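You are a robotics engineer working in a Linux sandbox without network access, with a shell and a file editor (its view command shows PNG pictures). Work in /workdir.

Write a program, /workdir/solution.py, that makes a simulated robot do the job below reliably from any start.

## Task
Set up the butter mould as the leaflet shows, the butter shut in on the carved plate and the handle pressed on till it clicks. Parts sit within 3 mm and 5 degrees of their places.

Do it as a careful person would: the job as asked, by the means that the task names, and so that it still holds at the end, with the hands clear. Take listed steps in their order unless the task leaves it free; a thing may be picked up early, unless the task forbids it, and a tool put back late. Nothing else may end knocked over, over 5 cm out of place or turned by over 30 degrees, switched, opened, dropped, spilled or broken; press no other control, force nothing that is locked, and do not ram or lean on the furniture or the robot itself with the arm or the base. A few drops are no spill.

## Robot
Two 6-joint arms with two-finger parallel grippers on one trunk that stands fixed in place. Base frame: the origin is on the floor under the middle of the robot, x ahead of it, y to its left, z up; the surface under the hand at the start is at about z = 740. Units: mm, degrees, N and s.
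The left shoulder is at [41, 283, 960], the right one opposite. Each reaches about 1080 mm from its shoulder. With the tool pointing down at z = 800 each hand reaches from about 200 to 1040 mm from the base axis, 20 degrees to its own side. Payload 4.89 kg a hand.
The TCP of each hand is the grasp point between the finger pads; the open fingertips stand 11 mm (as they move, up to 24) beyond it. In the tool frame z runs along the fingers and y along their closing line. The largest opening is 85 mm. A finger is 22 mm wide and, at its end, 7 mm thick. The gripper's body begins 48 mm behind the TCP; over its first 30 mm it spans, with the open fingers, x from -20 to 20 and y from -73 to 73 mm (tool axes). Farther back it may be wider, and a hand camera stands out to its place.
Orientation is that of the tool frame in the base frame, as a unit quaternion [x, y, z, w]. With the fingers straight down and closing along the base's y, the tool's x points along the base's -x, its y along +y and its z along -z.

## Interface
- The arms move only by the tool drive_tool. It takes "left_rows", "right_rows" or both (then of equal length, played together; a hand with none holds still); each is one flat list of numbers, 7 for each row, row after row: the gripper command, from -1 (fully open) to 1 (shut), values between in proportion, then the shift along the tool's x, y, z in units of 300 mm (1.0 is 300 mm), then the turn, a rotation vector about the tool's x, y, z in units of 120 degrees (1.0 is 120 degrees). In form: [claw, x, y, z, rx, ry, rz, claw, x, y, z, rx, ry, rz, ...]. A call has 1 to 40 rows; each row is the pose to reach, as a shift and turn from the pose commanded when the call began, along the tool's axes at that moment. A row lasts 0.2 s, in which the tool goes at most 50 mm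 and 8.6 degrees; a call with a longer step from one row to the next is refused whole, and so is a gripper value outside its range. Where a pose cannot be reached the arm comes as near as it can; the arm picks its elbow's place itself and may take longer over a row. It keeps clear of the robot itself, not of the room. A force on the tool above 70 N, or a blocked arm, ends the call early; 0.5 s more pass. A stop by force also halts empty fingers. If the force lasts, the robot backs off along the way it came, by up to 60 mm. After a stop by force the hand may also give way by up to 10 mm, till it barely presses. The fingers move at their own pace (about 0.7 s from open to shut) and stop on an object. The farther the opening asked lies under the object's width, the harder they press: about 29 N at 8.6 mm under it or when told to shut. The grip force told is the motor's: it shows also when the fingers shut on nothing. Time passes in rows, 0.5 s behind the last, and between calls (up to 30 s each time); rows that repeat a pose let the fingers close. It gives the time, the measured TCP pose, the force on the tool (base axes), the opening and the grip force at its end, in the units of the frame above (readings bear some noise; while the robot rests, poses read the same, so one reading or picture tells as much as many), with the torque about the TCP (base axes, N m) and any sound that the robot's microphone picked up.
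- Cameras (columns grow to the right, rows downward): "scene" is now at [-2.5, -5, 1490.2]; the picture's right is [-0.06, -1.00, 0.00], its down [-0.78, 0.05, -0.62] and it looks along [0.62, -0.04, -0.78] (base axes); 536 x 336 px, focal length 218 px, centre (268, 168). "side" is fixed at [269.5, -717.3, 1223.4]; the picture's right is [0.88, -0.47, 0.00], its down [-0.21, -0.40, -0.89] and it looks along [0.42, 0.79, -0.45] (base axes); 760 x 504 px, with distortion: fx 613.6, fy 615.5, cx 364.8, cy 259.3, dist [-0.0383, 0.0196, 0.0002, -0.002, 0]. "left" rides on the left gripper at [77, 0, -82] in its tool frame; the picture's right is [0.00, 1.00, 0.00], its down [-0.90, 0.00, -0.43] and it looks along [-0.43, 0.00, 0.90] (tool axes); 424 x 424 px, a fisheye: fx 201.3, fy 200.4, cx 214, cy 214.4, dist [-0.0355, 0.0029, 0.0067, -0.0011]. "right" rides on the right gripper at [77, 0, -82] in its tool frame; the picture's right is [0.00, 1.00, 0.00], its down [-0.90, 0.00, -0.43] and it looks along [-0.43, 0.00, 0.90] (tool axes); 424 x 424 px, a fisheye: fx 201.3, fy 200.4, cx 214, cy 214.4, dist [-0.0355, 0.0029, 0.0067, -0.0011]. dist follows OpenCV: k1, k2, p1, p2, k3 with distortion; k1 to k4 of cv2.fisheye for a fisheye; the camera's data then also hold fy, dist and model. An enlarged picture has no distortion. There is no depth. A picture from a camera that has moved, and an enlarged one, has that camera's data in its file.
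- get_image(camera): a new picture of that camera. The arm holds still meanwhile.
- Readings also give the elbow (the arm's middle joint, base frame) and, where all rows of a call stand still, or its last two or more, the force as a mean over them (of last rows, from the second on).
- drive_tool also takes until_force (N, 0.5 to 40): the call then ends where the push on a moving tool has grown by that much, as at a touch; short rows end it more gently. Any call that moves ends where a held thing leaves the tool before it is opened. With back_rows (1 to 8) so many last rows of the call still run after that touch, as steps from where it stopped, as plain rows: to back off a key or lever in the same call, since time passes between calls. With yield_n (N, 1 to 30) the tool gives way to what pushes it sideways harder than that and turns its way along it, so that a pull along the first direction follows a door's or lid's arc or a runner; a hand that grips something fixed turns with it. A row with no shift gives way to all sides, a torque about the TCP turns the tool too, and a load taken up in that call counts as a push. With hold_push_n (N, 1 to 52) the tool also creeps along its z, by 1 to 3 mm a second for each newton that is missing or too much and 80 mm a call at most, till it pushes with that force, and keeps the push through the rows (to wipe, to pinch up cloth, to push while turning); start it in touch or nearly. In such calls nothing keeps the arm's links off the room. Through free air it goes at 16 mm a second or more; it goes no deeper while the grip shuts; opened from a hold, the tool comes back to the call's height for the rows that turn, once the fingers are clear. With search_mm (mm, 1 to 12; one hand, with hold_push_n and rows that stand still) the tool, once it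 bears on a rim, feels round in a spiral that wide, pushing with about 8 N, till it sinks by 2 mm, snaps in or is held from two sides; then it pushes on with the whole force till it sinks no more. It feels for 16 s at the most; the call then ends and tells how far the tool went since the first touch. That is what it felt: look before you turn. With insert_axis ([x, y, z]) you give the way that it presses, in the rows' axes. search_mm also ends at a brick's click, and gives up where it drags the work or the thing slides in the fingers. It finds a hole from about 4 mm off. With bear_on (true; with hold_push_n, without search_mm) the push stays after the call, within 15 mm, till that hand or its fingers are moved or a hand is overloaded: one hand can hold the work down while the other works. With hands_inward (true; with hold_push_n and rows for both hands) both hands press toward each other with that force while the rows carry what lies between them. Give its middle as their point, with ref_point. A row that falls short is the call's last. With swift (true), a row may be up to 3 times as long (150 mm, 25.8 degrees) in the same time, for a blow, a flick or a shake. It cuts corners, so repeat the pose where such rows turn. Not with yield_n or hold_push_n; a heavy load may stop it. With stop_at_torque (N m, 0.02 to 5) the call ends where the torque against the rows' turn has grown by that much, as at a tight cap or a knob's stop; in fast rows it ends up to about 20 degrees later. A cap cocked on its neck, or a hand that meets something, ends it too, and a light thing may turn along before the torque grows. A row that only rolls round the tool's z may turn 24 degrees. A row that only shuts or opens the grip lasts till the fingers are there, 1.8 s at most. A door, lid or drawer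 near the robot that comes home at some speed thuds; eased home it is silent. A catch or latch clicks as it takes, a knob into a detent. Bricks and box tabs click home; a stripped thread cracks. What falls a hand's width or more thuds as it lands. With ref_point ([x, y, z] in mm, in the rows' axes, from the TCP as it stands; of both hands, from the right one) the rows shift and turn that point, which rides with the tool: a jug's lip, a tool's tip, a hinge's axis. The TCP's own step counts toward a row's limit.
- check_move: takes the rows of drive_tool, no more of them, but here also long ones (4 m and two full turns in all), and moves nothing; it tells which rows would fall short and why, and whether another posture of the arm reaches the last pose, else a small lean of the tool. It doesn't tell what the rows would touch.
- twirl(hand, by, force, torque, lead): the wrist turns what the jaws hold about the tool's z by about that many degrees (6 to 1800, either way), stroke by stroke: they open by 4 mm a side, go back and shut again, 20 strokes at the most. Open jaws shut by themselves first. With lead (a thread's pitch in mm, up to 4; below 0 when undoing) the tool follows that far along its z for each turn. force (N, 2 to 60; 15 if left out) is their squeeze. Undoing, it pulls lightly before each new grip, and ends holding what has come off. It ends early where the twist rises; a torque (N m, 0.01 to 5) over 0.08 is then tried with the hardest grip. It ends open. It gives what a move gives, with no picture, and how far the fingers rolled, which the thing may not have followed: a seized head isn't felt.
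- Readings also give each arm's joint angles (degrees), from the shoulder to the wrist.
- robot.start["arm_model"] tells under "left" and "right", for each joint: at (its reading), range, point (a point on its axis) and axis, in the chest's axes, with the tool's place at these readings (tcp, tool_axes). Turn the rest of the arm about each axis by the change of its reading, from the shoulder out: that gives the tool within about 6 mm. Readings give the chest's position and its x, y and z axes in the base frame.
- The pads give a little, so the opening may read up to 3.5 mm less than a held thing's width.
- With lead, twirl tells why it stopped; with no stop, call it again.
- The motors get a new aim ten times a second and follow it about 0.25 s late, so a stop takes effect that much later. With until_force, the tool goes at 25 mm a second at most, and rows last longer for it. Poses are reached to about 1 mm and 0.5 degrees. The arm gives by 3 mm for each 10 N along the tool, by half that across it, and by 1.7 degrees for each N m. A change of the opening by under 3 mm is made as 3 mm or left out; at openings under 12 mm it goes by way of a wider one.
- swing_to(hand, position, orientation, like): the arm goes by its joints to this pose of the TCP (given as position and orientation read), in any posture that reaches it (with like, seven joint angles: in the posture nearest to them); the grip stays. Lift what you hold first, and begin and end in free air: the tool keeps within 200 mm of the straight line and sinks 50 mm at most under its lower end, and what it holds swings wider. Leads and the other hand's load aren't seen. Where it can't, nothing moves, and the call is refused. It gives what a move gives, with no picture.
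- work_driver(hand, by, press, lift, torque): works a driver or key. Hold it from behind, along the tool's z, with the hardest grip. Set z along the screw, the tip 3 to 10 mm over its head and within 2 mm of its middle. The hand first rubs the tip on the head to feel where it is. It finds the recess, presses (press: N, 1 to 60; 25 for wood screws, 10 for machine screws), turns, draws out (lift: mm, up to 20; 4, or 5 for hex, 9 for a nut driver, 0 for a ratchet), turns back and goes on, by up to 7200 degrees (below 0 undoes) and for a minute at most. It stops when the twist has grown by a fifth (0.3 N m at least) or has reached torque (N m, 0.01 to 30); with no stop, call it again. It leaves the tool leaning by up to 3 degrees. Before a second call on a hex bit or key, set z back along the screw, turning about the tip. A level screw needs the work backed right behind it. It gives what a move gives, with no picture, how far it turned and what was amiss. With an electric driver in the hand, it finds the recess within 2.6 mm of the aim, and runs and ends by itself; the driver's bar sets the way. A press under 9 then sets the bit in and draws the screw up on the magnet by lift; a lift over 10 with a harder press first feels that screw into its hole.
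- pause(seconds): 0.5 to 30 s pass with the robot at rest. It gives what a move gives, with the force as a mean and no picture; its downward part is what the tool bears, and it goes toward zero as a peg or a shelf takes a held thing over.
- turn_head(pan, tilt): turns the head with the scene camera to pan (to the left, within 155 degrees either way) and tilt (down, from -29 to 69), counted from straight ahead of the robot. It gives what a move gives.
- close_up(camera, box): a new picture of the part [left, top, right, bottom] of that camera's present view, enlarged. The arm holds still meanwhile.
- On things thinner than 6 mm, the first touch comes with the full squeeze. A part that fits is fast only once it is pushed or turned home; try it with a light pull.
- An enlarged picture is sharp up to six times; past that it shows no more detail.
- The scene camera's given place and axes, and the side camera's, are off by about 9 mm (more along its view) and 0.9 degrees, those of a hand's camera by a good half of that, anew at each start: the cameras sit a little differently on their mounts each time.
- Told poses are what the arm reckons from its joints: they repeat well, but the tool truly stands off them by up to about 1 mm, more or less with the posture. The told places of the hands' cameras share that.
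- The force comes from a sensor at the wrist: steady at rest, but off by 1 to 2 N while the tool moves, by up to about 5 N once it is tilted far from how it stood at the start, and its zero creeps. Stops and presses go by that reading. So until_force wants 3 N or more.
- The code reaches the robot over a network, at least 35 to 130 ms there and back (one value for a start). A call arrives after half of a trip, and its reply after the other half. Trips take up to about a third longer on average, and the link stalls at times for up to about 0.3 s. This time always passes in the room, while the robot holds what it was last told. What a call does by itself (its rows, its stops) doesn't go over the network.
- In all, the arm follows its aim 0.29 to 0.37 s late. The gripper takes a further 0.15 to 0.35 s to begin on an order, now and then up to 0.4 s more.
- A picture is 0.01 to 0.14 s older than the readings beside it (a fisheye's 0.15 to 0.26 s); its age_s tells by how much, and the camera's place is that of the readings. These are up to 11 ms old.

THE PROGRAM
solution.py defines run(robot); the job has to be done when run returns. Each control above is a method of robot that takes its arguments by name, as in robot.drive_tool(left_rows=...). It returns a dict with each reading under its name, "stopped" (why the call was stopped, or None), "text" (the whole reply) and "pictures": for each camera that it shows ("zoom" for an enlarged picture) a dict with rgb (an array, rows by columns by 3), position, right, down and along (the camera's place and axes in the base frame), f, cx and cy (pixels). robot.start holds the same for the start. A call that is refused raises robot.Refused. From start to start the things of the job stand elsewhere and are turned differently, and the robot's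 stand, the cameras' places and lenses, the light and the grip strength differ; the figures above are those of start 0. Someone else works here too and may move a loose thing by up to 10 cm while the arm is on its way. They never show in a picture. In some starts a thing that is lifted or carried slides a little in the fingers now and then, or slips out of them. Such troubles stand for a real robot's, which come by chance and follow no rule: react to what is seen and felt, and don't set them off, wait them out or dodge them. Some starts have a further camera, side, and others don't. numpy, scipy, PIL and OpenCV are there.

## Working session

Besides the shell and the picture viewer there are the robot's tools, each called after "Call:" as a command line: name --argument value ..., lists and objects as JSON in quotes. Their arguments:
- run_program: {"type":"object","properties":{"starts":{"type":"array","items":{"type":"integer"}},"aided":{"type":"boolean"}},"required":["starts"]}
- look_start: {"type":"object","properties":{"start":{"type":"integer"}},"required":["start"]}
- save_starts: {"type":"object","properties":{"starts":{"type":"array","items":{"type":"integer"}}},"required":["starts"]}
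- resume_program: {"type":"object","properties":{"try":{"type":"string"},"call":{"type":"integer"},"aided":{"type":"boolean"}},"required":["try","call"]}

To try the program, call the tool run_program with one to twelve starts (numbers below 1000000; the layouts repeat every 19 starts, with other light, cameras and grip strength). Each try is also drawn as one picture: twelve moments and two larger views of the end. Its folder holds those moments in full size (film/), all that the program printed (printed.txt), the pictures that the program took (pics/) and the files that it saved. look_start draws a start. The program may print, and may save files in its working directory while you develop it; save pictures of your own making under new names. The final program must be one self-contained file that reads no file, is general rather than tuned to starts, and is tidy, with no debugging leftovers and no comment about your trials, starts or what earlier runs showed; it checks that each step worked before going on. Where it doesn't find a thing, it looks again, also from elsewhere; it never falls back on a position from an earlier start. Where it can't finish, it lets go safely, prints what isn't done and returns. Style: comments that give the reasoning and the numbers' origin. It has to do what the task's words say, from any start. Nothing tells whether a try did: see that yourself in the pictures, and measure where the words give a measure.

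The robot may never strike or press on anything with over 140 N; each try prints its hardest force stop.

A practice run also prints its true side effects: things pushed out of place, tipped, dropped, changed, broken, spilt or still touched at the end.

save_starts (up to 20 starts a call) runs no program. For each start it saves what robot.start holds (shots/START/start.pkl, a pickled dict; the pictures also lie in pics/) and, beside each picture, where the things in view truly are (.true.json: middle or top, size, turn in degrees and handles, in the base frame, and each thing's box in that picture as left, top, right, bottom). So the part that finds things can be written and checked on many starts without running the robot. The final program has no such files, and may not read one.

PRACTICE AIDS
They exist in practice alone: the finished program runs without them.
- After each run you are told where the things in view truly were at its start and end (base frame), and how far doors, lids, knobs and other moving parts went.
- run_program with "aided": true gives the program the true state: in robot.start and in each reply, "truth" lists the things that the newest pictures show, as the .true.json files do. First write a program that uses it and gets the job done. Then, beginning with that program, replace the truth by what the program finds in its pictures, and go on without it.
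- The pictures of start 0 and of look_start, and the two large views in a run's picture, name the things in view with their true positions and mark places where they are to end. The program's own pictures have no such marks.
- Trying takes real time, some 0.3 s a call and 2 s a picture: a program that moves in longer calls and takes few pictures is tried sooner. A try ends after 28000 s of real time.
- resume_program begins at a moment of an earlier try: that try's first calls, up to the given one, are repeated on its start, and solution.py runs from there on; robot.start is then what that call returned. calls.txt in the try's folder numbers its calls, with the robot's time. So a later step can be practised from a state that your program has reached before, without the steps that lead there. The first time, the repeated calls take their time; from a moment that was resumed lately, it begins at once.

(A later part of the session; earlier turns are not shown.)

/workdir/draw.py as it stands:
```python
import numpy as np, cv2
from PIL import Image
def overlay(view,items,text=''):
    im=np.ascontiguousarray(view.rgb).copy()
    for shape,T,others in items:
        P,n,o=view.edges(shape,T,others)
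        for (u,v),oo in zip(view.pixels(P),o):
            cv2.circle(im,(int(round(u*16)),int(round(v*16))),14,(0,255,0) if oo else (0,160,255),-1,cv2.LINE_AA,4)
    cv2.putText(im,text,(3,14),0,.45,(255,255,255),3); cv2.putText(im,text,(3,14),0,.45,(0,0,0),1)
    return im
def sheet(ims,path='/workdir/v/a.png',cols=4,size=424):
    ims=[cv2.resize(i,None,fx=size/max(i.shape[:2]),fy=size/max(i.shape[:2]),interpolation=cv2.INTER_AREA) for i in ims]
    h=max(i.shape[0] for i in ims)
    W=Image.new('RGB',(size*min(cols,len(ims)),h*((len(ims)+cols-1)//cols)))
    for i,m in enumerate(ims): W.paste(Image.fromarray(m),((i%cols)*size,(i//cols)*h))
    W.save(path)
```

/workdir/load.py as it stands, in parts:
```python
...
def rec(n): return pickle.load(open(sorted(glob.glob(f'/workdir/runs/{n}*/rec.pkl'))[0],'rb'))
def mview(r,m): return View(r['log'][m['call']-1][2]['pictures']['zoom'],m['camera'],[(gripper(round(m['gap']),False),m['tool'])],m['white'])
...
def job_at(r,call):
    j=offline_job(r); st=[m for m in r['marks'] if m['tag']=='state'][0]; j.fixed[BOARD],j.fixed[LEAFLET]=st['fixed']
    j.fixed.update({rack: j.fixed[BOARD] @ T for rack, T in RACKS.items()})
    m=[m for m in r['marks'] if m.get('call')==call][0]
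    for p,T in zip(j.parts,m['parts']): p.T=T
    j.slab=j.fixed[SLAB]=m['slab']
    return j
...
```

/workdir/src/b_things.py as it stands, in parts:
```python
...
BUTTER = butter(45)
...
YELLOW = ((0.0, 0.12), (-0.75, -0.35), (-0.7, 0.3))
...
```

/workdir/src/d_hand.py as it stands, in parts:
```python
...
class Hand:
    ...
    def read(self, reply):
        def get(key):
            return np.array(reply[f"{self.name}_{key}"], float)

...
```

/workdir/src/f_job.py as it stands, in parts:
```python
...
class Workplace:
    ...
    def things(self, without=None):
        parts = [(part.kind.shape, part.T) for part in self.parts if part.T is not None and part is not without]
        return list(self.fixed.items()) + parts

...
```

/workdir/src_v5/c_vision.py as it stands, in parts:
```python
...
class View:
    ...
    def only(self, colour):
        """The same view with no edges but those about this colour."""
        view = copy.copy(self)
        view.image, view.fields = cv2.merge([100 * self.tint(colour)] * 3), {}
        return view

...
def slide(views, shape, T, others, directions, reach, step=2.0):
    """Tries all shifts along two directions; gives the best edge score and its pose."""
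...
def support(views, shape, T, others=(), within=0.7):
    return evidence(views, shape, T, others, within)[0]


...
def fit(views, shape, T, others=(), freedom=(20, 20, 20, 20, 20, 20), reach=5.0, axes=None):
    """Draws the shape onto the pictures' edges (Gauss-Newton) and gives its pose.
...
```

View /workdir/v/a.png

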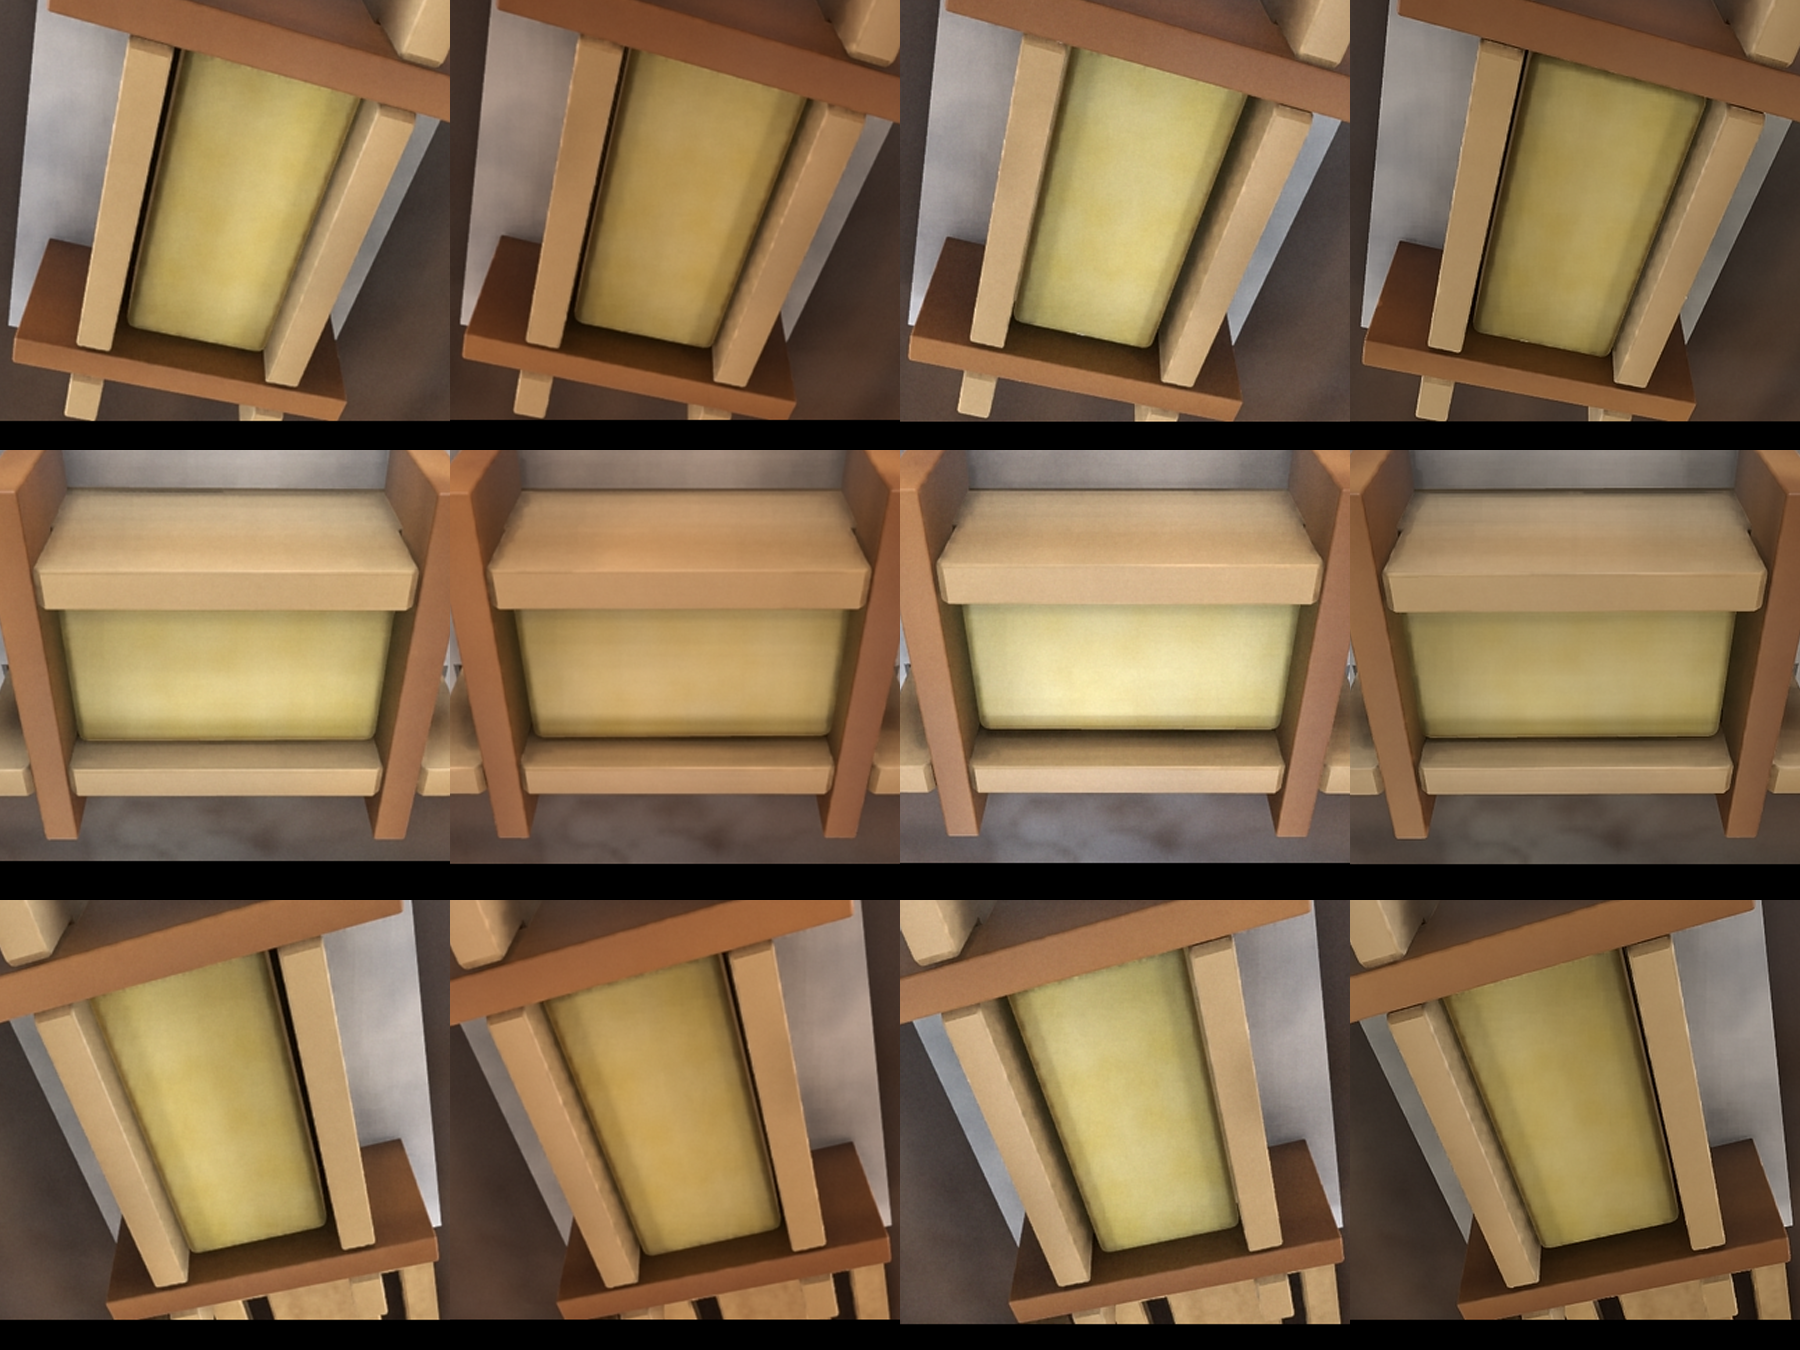

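```bash
cd /workdir && cat > t37.py <<'EOF'
exec(open('load.py').read())
TR={'031_start45':(2,0),'031_start48':(1,2),'031_start49':(1,-2),'031_start50':(0,-1),'031_start53':(2,0),'031_start55':(0,0),'032_start68':(-2,1),'032_start54':(0,0),'032_start59':(2,-2),'032_start56':(2,2)}
ims=[]
for n,tr in TR.items():
    r=rec(n)
    c=[int(l.split()[0]) for l in open(f'runs/{n}/log.txt') if 'inspect butter True seat' in l][0]
    ms=[m for m in r['marks'] if 'call' in m and m['call']<=c][-3:]; vs=[mview(r,m) for m in ms]
    nxt=[m for m in r['marks'] if m.get('call',0)>c][0]
    j=job_at(r,nxt['call']); p=j.parts[5]; o=j.things(p); seat=j.slab@p.seat
    out=[(p.T-seat)[:2,3]]
    for views in (vs,[v.only(YELLOW) for v in vs]):
        for sh in (BUTTER,):
            T=slide(views,sh,seat,o,(X,Y),3,1)[1]
            T=fit(views,sh,T,o,(3,3,0.1,0.1,0.1,2),2); out.append(np.r_[(T-seat)[:2,3],support(views,sh,T,o)])
    print(n,tr,*[x.round(1) for x in out])
    if len(ims)<12: ims+=[overlay(v,[(BUTTER,T,o)]) for v in vs]
sheet([cv2.resize(i[60:-60,60:-60],(600,600)) for i in ims[:6]],cols=3,size=600)
EOF
python3 t37.py
```

```text
031_start45 (2, 0) [-0.3  0.1] [-0.4 -0.1  1. ] [-0.6 -0.4  0.9]
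031_start48 (1, 2) [-0.4 -0.2] [-1.4  2.   0.7] [-1.7  2.4  0.8]
031_start49 (1, -2) [-0.2 -2.2] [-1.1 -2.1  0.8] [-1.1 -2.4  0.9]
031_start50 (0, -1) [-1. -1.] [-1.5 -0.9  0.9] [-2.6 -0.8  0.8]
031_start53 (2, 0) [0.6 0.1] [0.6 0.1 0.9] [ 0.5 -0.4  0.8]
031_start55 (0, 0) [-0.2  0.2] [-0.5 -0.1  1. ] [-1.1 -0.5  0.7]
032_start68 (-2, 1) [0.6 0.6] [-2.5  0.5  1. ] [-2.7  0.6  0.9]
032_start54 (0, 0) [-1.5 -0.1] [-0.8 -0.2  0.9] [-1.3 -0.4  0.8]
032_start59 (2, -2) [ 1.2 -2.3] [-0.7 -2.3  0.9] [-0.9 -2.8  0.8]
032_start56 (2, 2) [-0.8  2.3] [-0.8  2.5  0.8] [-0.9  2.7  0.8]
```

View /workdir/v/a.png

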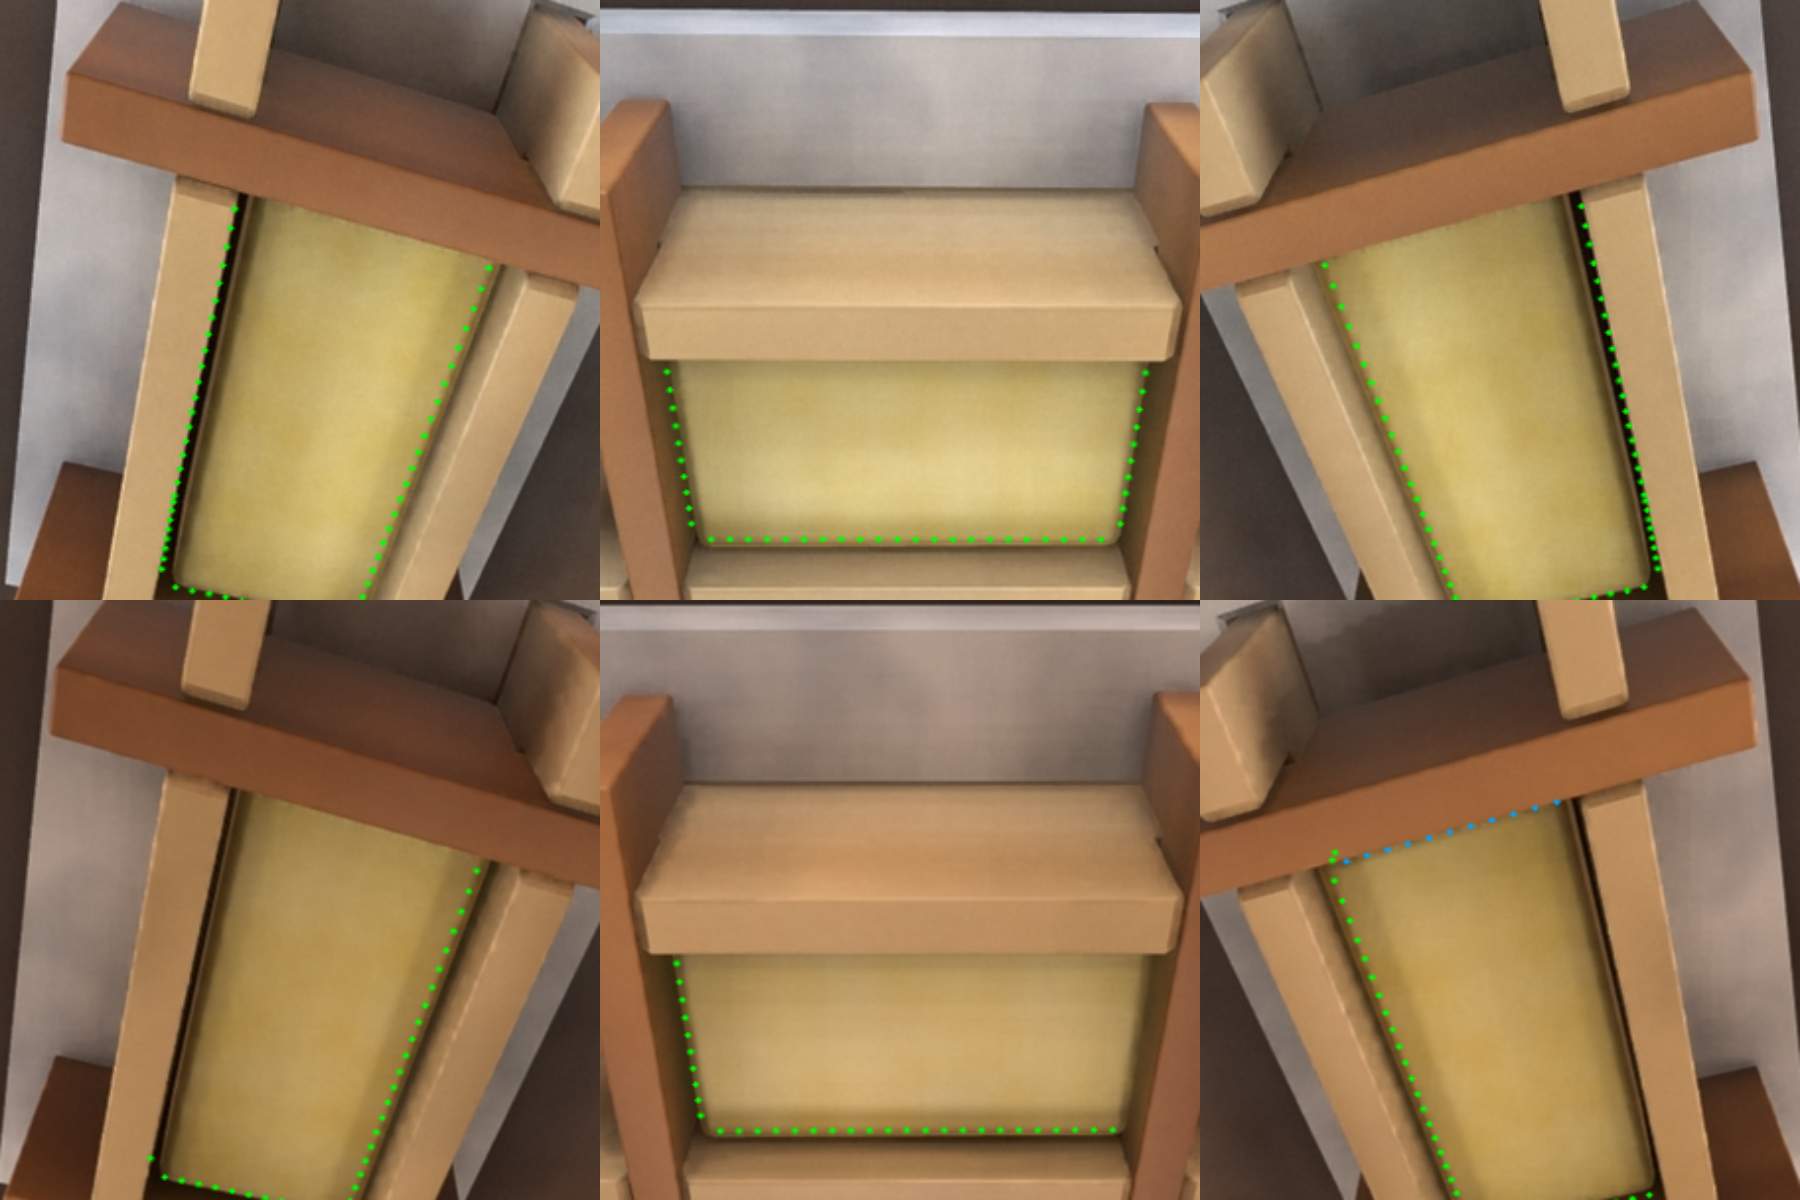

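```bash
cd /workdir && wc -l src/*.py && cat src/a_geometry.py src/b_things.py
```

```text
  237 src/a_geometry.py
  119 src/b_things.py
  421 src/c_vision.py
  190 src/d_hand.py
  210 src/e_plan.py
  266 src/f_job.py
  255 src/g_work.py
 1698 total
import copy
import itertools
from contextlib import suppress
from dataclasses import dataclass
from functools import cache, cached_property

import cv2
import numpy as np
from scipy.spatial import ConvexHull, cKDTree
from scipy.spatial.transform import Rotation

# ---------------------------------------------------------------- poses (4 x 4, mm)

X, Y, Z = np.eye(3)
DOWN = np.diag([-1.0, 1.0, -1.0])        # fingers down, closing along y, camera toward the robot
inv = np.linalg.inv


def turn(axis, degrees):
    return Rotation.from_rotvec(np.radians(degrees) * np.asarray(axis, float)).as_matrix()


def pose(p=(0, 0, 0), R=np.eye(3)):
    T = np.eye(4)
    T[:3, :3], T[:3, 3] = R, p
    return T


def twist(x):
    """The pose for a shift (mm) and a rotation vector (radians)."""
    return pose(x[:3], Rotation.from_rotvec(x[3:]).as_matrix())


def untwist(T):
    return np.r_[T[:3, 3], Rotation.from_matrix(T[:3, :3]).as_rotvec()]


def moved(T, shift):
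    return pose(shift) @ T


def backed(tool, distance):
    return tool @ pose((0, 0, -distance))


def apply(T, points):
    return np.asarray(points, float) @ T[:3, :3].T + T[:3, 3]


def into(T, points):
    """Base-frame points in the frame of this pose."""
    return (points - T[:3, 3]) @ T[:3, :3]


def unit(v):
    return v / (np.linalg.norm(v, axis=-1, keepdims=True) + 1e-12)


def dot(a, b):
    return np.einsum("...i,...i", a, b)


def angle(a, b):
    return np.degrees(np.arccos(np.clip(unit(a) @ unit(b), -1, 1)))


def apart(A, B):
    """Distance (mm) and angle (degrees) between two poses."""
    x = untwist(inv(A) @ B)
    return np.linalg.norm(x[:3]), np.degrees(np.linalg.norm(x[3:]))


def swing(a, b):
    """The least rotation that takes direction a to direction b."""
    axis = np.cross(a, b)
    if np.linalg.norm(axis) < 1e-9:
        axis = np.cross(a, X if abs(a[0]) < 0.9 else Y)
    return turn(unit(axis), angle(a, b))


def tool_down(yaw=0.0, pitch=0.0):
    """Tool axes; a negative pitch leans the hand away from its camera, which then rides on top."""
    return turn(Z, yaw) @ DOWN @ turn(Y, -pitch)


def lean_and_yaw(R):
    """Splits tool axes into a lean from the vertical (rotation vector) and a yaw (degrees)."""
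    lean = swing(-Z, R[:, 2])
    flat = lean.T @ R @ DOWN
    return Rotation.from_matrix(lean).as_rotvec(), np.degrees(np.arctan2(flat[1, 0], flat[0, 0]))


def yaw_of(tool):
    return lean_and_yaw(tool[:3, :3])[1]


def line(start, goal, step=45.0, degrees=8.0):
    """Tool poses along a straight line. The yaw never wraps, which keeps the wrist off its stops."""
    (lean0, yaw0), (lean1, yaw1) = lean_and_yaw(start[:3, :3]), lean_and_yaw(goal[:3, :3])
    shift = goal[:3, 3] - start[:3, 3]
    turning = np.degrees(np.linalg.norm(lean1 - lean0)) + abs(yaw1 - yaw0)
    count = int(np.ceil(max(np.linalg.norm(shift) / step, turning / degrees, 1)))
    return [pose(start[:3, 3] + t * shift, Rotation.from_rotvec(lean0 + t * (lean1 - lean0)).as_matrix()
                 @ tool_down(yaw0 + t * (yaw1 - yaw0))) for t in np.arange(1, count + 1) / count]


def grid(*axes):
    return np.stack(np.meshgrid(*axes, indexing="ij"), -1).reshape(-1, len(axes))


# ---------------------------------------------------------------- shapes

def block(low, high):
    """A convex solid as outward normals and offsets."""
    return np.vstack([np.eye(3), -np.eye(3)]), np.r_[high, np.negative(low)].astype(float)


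def wire(low, high, spacing=7.0):
    """Points along the twelve edges of a block."""
    runs = [np.linspace(a, b, int((b - a) / spacing) + 2) for a, b in zip(low, high)]
    return np.vstack([grid(*(run if i == axis else run[[0, -1]] for i, run in enumerate(runs)))
                      for axis in range(3)])


class Shape:
    """A thing's edges, as samples to look for in pictures, and the convex solids that it fills."""

    def __init__(self, spacing=4.0):
        self.samples = np.zeros((0, 14))     # point, direction, both faces' normals, rounding, smooth
        self.solids, self.lengths, self.spacing = [], [], spacing

    @property
    def points(self):
        return self.samples[:, :3]

    @cached_property
    def core(self):
        """A lattice of points well inside the thing."""
        low, high = self.points.min(0), self.points.max(0)
        lattice = grid(*(np.linspace(a + 3, b - 3, int((b - a) / 6) + 2) for a, b in zip(low, high)))
        return lattice[depth_in([(self, np.eye(4))], lattice) > 2]

    @cached_property
    def hull(self):
        return self.points[ConvexHull(self.points).vertices]

    def around(self, T, margin):
        """The corners of a box about the thing, larger by this margin."""
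        return apply(T, grid(*zip(self.points.min(0) - margin, self.points.max(0) + margin)))

    def edge(self, a, b, n1, n2, rounding=0.0, smooth=False):
        a, b = np.array(a, float), np.array(b, float)
        # A wall seen edge-on is placed by its short cross edges alone, so these get more samples.
        length = np.linalg.norm(b - a)
        count = max(5 if length > 9 else 1, round(length / (2.5 if smooth else self.spacing)))
        rows = [np.r_[a + (b - a) * (i + 1) / (count + 1), unit(b - a), n1, n2, rounding, smooth]
                for i in range(count)]
        self.samples = np.vstack([self.samples, rows])
        self.lengths += [length / count] * count

    def prism(self, outline, width, rounding):
        """Edges of an anticlockwise outline in x and z, drawn out to this width along y."""
        corners = np.array([(x, 0, z) for x, z in outline], float)
        normals = unit(np.cross(Y, np.roll(corners, -1, 0) - corners))
        half = Y * width / 2
        for i, a in enumerate(corners):
            b = corners[(i + 1) % len(corners)]
            for side in (-1, 1):
                self.edge(a + side * half, b + side * half, normals[i], side * Y, rounding)
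            square = np.cross(normals[i - 1], normals[i])[1] < -0.9       # hollows and chamfers are sharp
            self.edge(a - half, a + half, normals[i - 1], normals[i], rounding * square)
        return self

    def box(self, length, width, foot, top, rounding):
        x = length / 2
        self.solids.append(block((-x, -width / 2, foot), (x, width / 2, top)))
        return self.prism([(-x, foot), (x, foot), (x, top), (-x, top)], width, rounding)

    def lathe(self, profile, sides=40):
        """A turned body about z from its (radius, z) profile, listed from the foot up."""
        profile = np.array(profile, float)
        steps = np.diff(profile, axis=0)
        slopes = np.vstack([(0, -1), unit(np.c_[steps[:, 1], -steps[:, 0]]), (0, 1)])
        spokes = [turn(Z, a)[:, 0] for a in np.arange(2 * sides) * 180 / sides]

        def at(pair, k):
            return pair[0] * spokes[k % (2 * sides)] + pair[1] * Z

        for i, ring in enumerate(profile):
            for k in range(0, 2 * sides, 2):
                if slopes[i][0] * slopes[i + 1][1] > slopes[i][1] * slopes[i + 1][0]:
                    self.edge(at(ring, k - 1), at(ring, k + 1), at(slopes[i], k), at(slopes[i + 1], k))
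                if i:
                    self.edge(at(profile[i - 1], k), at(ring, k), at(slopes[i], k - 1),
                              at(slopes[i], k + 1), smooth=True)
            if i and steps[i - 1][1] > 0:
                normals = np.array([at(slopes[i], k) for k in range(0, 2 * sides, 4)] + [Z, -Z])
                self.solids.append((normals, np.r_[np.full(sides // 2, slopes[i] @ ring),
                                                   ring[1], -profile[i - 1][1]]))
        return self


def wall(length, height, slot_at, slots_up):
    """A 10 mm board with two chamfered slots, 11 mm wide and 28 mm deep, in its top or bottom edge."""
    x, z = length / 2, height / 2
    a, b, floor, c = slot_at + 5.5, slot_at - 5.5, z - 28, 1.5
    half = np.array([(x, -z), (x, z), (a + c, z), (a, z - c), (a, floor), (b, floor), (b, z - c), (b - c, z)])
    outline = np.vstack([half, half[::-1] * (-1, 1)])
    sign = 1 if slots_up else -1
    shape = Shape().prism(sign * outline, 10, 0.8)
    for x0, x1, z0, z1 in ((-x, x, -z, floor), (-x, -a, floor, z), (-b, b, floor, z), (a, x, floor, z)):
        z0, z1 = sorted((sign * z0, sign * z1))
        shape.solids.append(block((x0, -5, z0), (x1, 5, z1)))
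    return shape


def depth_in(things, points):
    """How deep each point lies in any of these (shape, pose) things; outside it is negative."""
    depth = np.full(len(points), -1e3)
    for shape, T in things:
        local = into(T, points).T
        for normals, offsets in shape.solids:
            depth = np.maximum(depth, (offsets[:, None] - normals @ local).min(0))
    return depth


def hidden(things, points, eye, grow):
    """Which points these (shape, pose) things, grown by so many mm, hide from the eye."""
    result = np.zeros(len(points), bool)
    for shape, T in things:
        start = into(T, points).T
        ray = into(T, eye)[:, None] - start
        for normals, offsets in shape.solids:
            rate = normals @ ray + 1e-9
            cross = (offsets[:, None] + grow - normals @ start) / rate
            result |= np.where(rate < 0, cross, 0).max(0) < np.where(rate > 0, cross, 1).min(0)
    return result


# ---------------------------------------------------------------- the things, by their measured sizes

def tip_reach(gap):
    """How far the fingertips stand beyond the TCP; measured by touching a flat top."""
    return np.interp(gap, (0, 25, 38, 46, 60, 85), (24, 23.8, 22.5, 21.6, 18.8, 10.8))


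@cache
def gripper(gap, camera=True):
    """The hand in its own frame, a little oversize: fingertips, linkages, body, wrist and camera."""
    tip, half = tip_reach(gap), gap / 2
    span = 64 + 9 * gap / 85
    blocks = [((-20, -12, -78), (20, 12, -56))]
    blocks += [((-x, -y, -200), (x, y, -78)) for x, y in ((52, 22), (42, 42), (22, 52))]
    for side in (-1, 1):
        for x, inner, outer, z0, z1 in ((11, half, half + 8, tip - 14, tip),
                                        (11, half, half + 14, tip - 38, tip - 14),
                                        (19, max(half - 6, min(half, 10)), min(half + 38, span), -48, tip - 36),
                                        (20, 12, span, -78, -48)):
            y0, y1 = sorted((side * inner, side * outer))
            blocks.append(((-x, y0, z0), (x, y1, z1)))
    if camera:
        blocks.append(((40, -25, -135), (102, 25, -74)))
    shape = Shape()
    shape.solids = [block(*corners) for corners in blocks]
    shape.samples = np.vstack([wire(*corners) for corners in blocks])
    return shape


def butter(width):
    return Shape().box(89, width, -17, 17, 2.8)


def cuts(*corners):
    """These blocks and their mirror images across x = 0."""
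    shape = Shape()
    shape.solids = [(normals * (side, 1, 1), offsets)
                    for normals, offsets in itertools.starmap(block, corners) for side in (-1, 1)]
    return shape


# The slab's frame is the middle of its top, with the grooves along y and x away from the robot.
SLAB = Shape().box(125, 180, -26, 0, 0)
BOARD_Z, TABLE_Z = -26, -38
PLATE = Shape().box(90, 46, -1, 9, 0.8).box(60, 24, -9, -1, 0.8)
SIDE = wall(150, 68, 51, True)
END = wall(104, 56, 29, False)
BUTTER = butter(45)
PRESSER = Shape().box(90, 46, -19, 3, 1.5).lathe([(6, 3), (6, 17.5), (4.5, 19)], 20)
HANDLE = Shape().lathe([(13, -21), (13, -1), (19, 5), (19, 15), (11, 21)])


class Kind:
    """A kind of part. Its frame: x along its length, y across it, z up as it sits in the mould.

    colour: ranges of log(red / green), log(blue / green) and log(green), against the slab's white.
    rests: for each way that it can lie on a flat top, the direction in its frame that then points up.
    grips: (closing axis, width, place of the middle along that axis).
    entry: how far above its seat it first meets the mould; fall: how far above it may be let go."""

    def __init__(self, name, shape, colour, rests, grips=(), entry=0, fall=0):
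        self.name, self.shape, self.colour, self.rests = name, shape, colour, rests
        self.grips, self.entry, self.fall = grips, entry, fall
        self.soft, self.round = shape is BUTTER, shape is HANDLE
        # The rotations that leave it as it was; a round part's in steps.
        spins = [turn(Z, a) for a in range(0, 360, 15 if self.round else 180)]
        self.likenesses = spins + [R @ turn(X, 180) for R in spins if self.soft]

    def degrees(self, A, B):
        """The angle between two poses of it, as far as it shows."""
        if self.round:
            return angle(A[:3, 2], B[:3, 2])
        cosine = max(np.trace(A[:3, :3].T @ B[:3, :3] @ R) - 1 for R in self.likenesses) / 2
        return np.degrees(np.arccos(np.clip(cosine, -1, 1)))

    def alike(self, A, B, distance, degrees):
        return np.linalg.norm((A - B)[:3, 3]) < distance and self.degrees(A, B) < degrees


WHITE = ((-0.12, 0.12), (-0.15, 0.15), (-0.5, 0.5))
BEECH = ((0.15, 0.33), (-0.58, -0.28), (-1.3, -0.1))
CHERRY = ((0.3, 0.55), (-0.7, -0.28), (-1.8, -0.4))
YELLOW = ((0.0, 0.12), (-0.75, -0.35), (-0.7, 0.3))

MARBLE_SLAB = Kind("slab", SLAB, WHITE, [Z])
CARVED_PLATE = Kind("carved plate", PLATE, CHERRY, [Z, -Z, X, Y], [("y", 46, 0), ("z", 10, 4), ("z", 18, 0)], entry=8)
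LONG_SIDE = Kind("long side", SIDE, BEECH, [Z, -Z, X, Y], [("y", 10, 0), ("z", 68, 0)], entry=12)
SHORT_END = Kind("short end", END, CHERRY, [Z, -Z, X, Y], [("y", 10, 0), ("z", 56, 0)], entry=56)
# The fingers don't fit between the walls, so butter and presser slide the last bit down between them.
BUTTER_PAT = Kind("butter", BUTTER, YELLOW, [Z, X, Y], [("y", 45, 0), ("z", 34, 0)], entry=46, fall=29)
# Overturned, the presser leans on its peg and a long or a short edge.
MOULD_PRESSER = Kind("presser", PRESSER, BEECH, [Z, X, Y, turn(X, 139)[2], turn(Y, 158)[2]],
                     [("y", 46, 0), ("z", 22, -8)], entry=12, fall=4)
# On its side the handle lies on the rims of its foot and its head, 14 degrees off the level.
PRESSER_HANDLE = Kind("handle", HANDLE, CHERRY, [Z, -Z, turn(Y, 76)[2]], [("y", 38, 0), ("y", 26, 0)], entry=16)

# The leaflet's steps in its order, with each part's seat in the slab's frame.
ALONG = turn(Z, 90)
STEPS = [(CARVED_PLATE, pose((0, 0, 1), ALONG)),
         (LONG_SIDE, pose((29, 0, 22), ALONG)), (LONG_SIDE, pose((-29, 0, 22), ALONG)),
         (SHORT_END, pose((0, -51, 28))), (SHORT_END, pose((0, 51, 28))),
         (BUTTER_PAT, pose((0, 0, 27), ALONG)),
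         (MOULD_PRESSER, pose((0, 0, 63), ALONG)),
         (PRESSER_HANDLE, pose((0, 0, 87)))]

# What stands about the mould and is only to be kept clear of. Each has its frame on the table top.
TABLE = Shape(500).box(3000, 3000, -50, 0, 0)
BOARD = Shape(8).box(300, 600, 0, 12, 0)
COUNTER = Shape(8).box(608, 608, 0, 164, 0)
LEAFLET = Shape(8).prism([(0, 0), (182, 0), (182, 260)], 420, 0)
LEAFLET.solids = [(np.array([unit(np.array([-260, 0, 182])), X, Y, -Y, -Z]), np.array([0, 182, 210, 210, 0]))]
# In the board's frame: its two racks, and in their slots the walls in the order of the steps.
RACKS = {Shape().box(108, 172, 12, 24, 0): pose((-60, 200, 0)), Shape().box(108, 126, 12, 24, 0): pose((65, 200, 0))}
# The grooves and the pocket in the slab, and the slots in the racks.
HOLLOWS = {SLAB: cuts(((22, -77, -12), (36, 77, 9)), ((0, -32, -8), (14, 32, 9))),
           **{rack: cuts(((23, -half, 12), (37, half, 33))) for rack, half in zip(RACKS, (78, 55))}}
SLOTS = [pose((x, 200, 12 + z), ALONG) for x, z in ((-30, 34), (-90, 34), (35, 28), (95, 28))]
```

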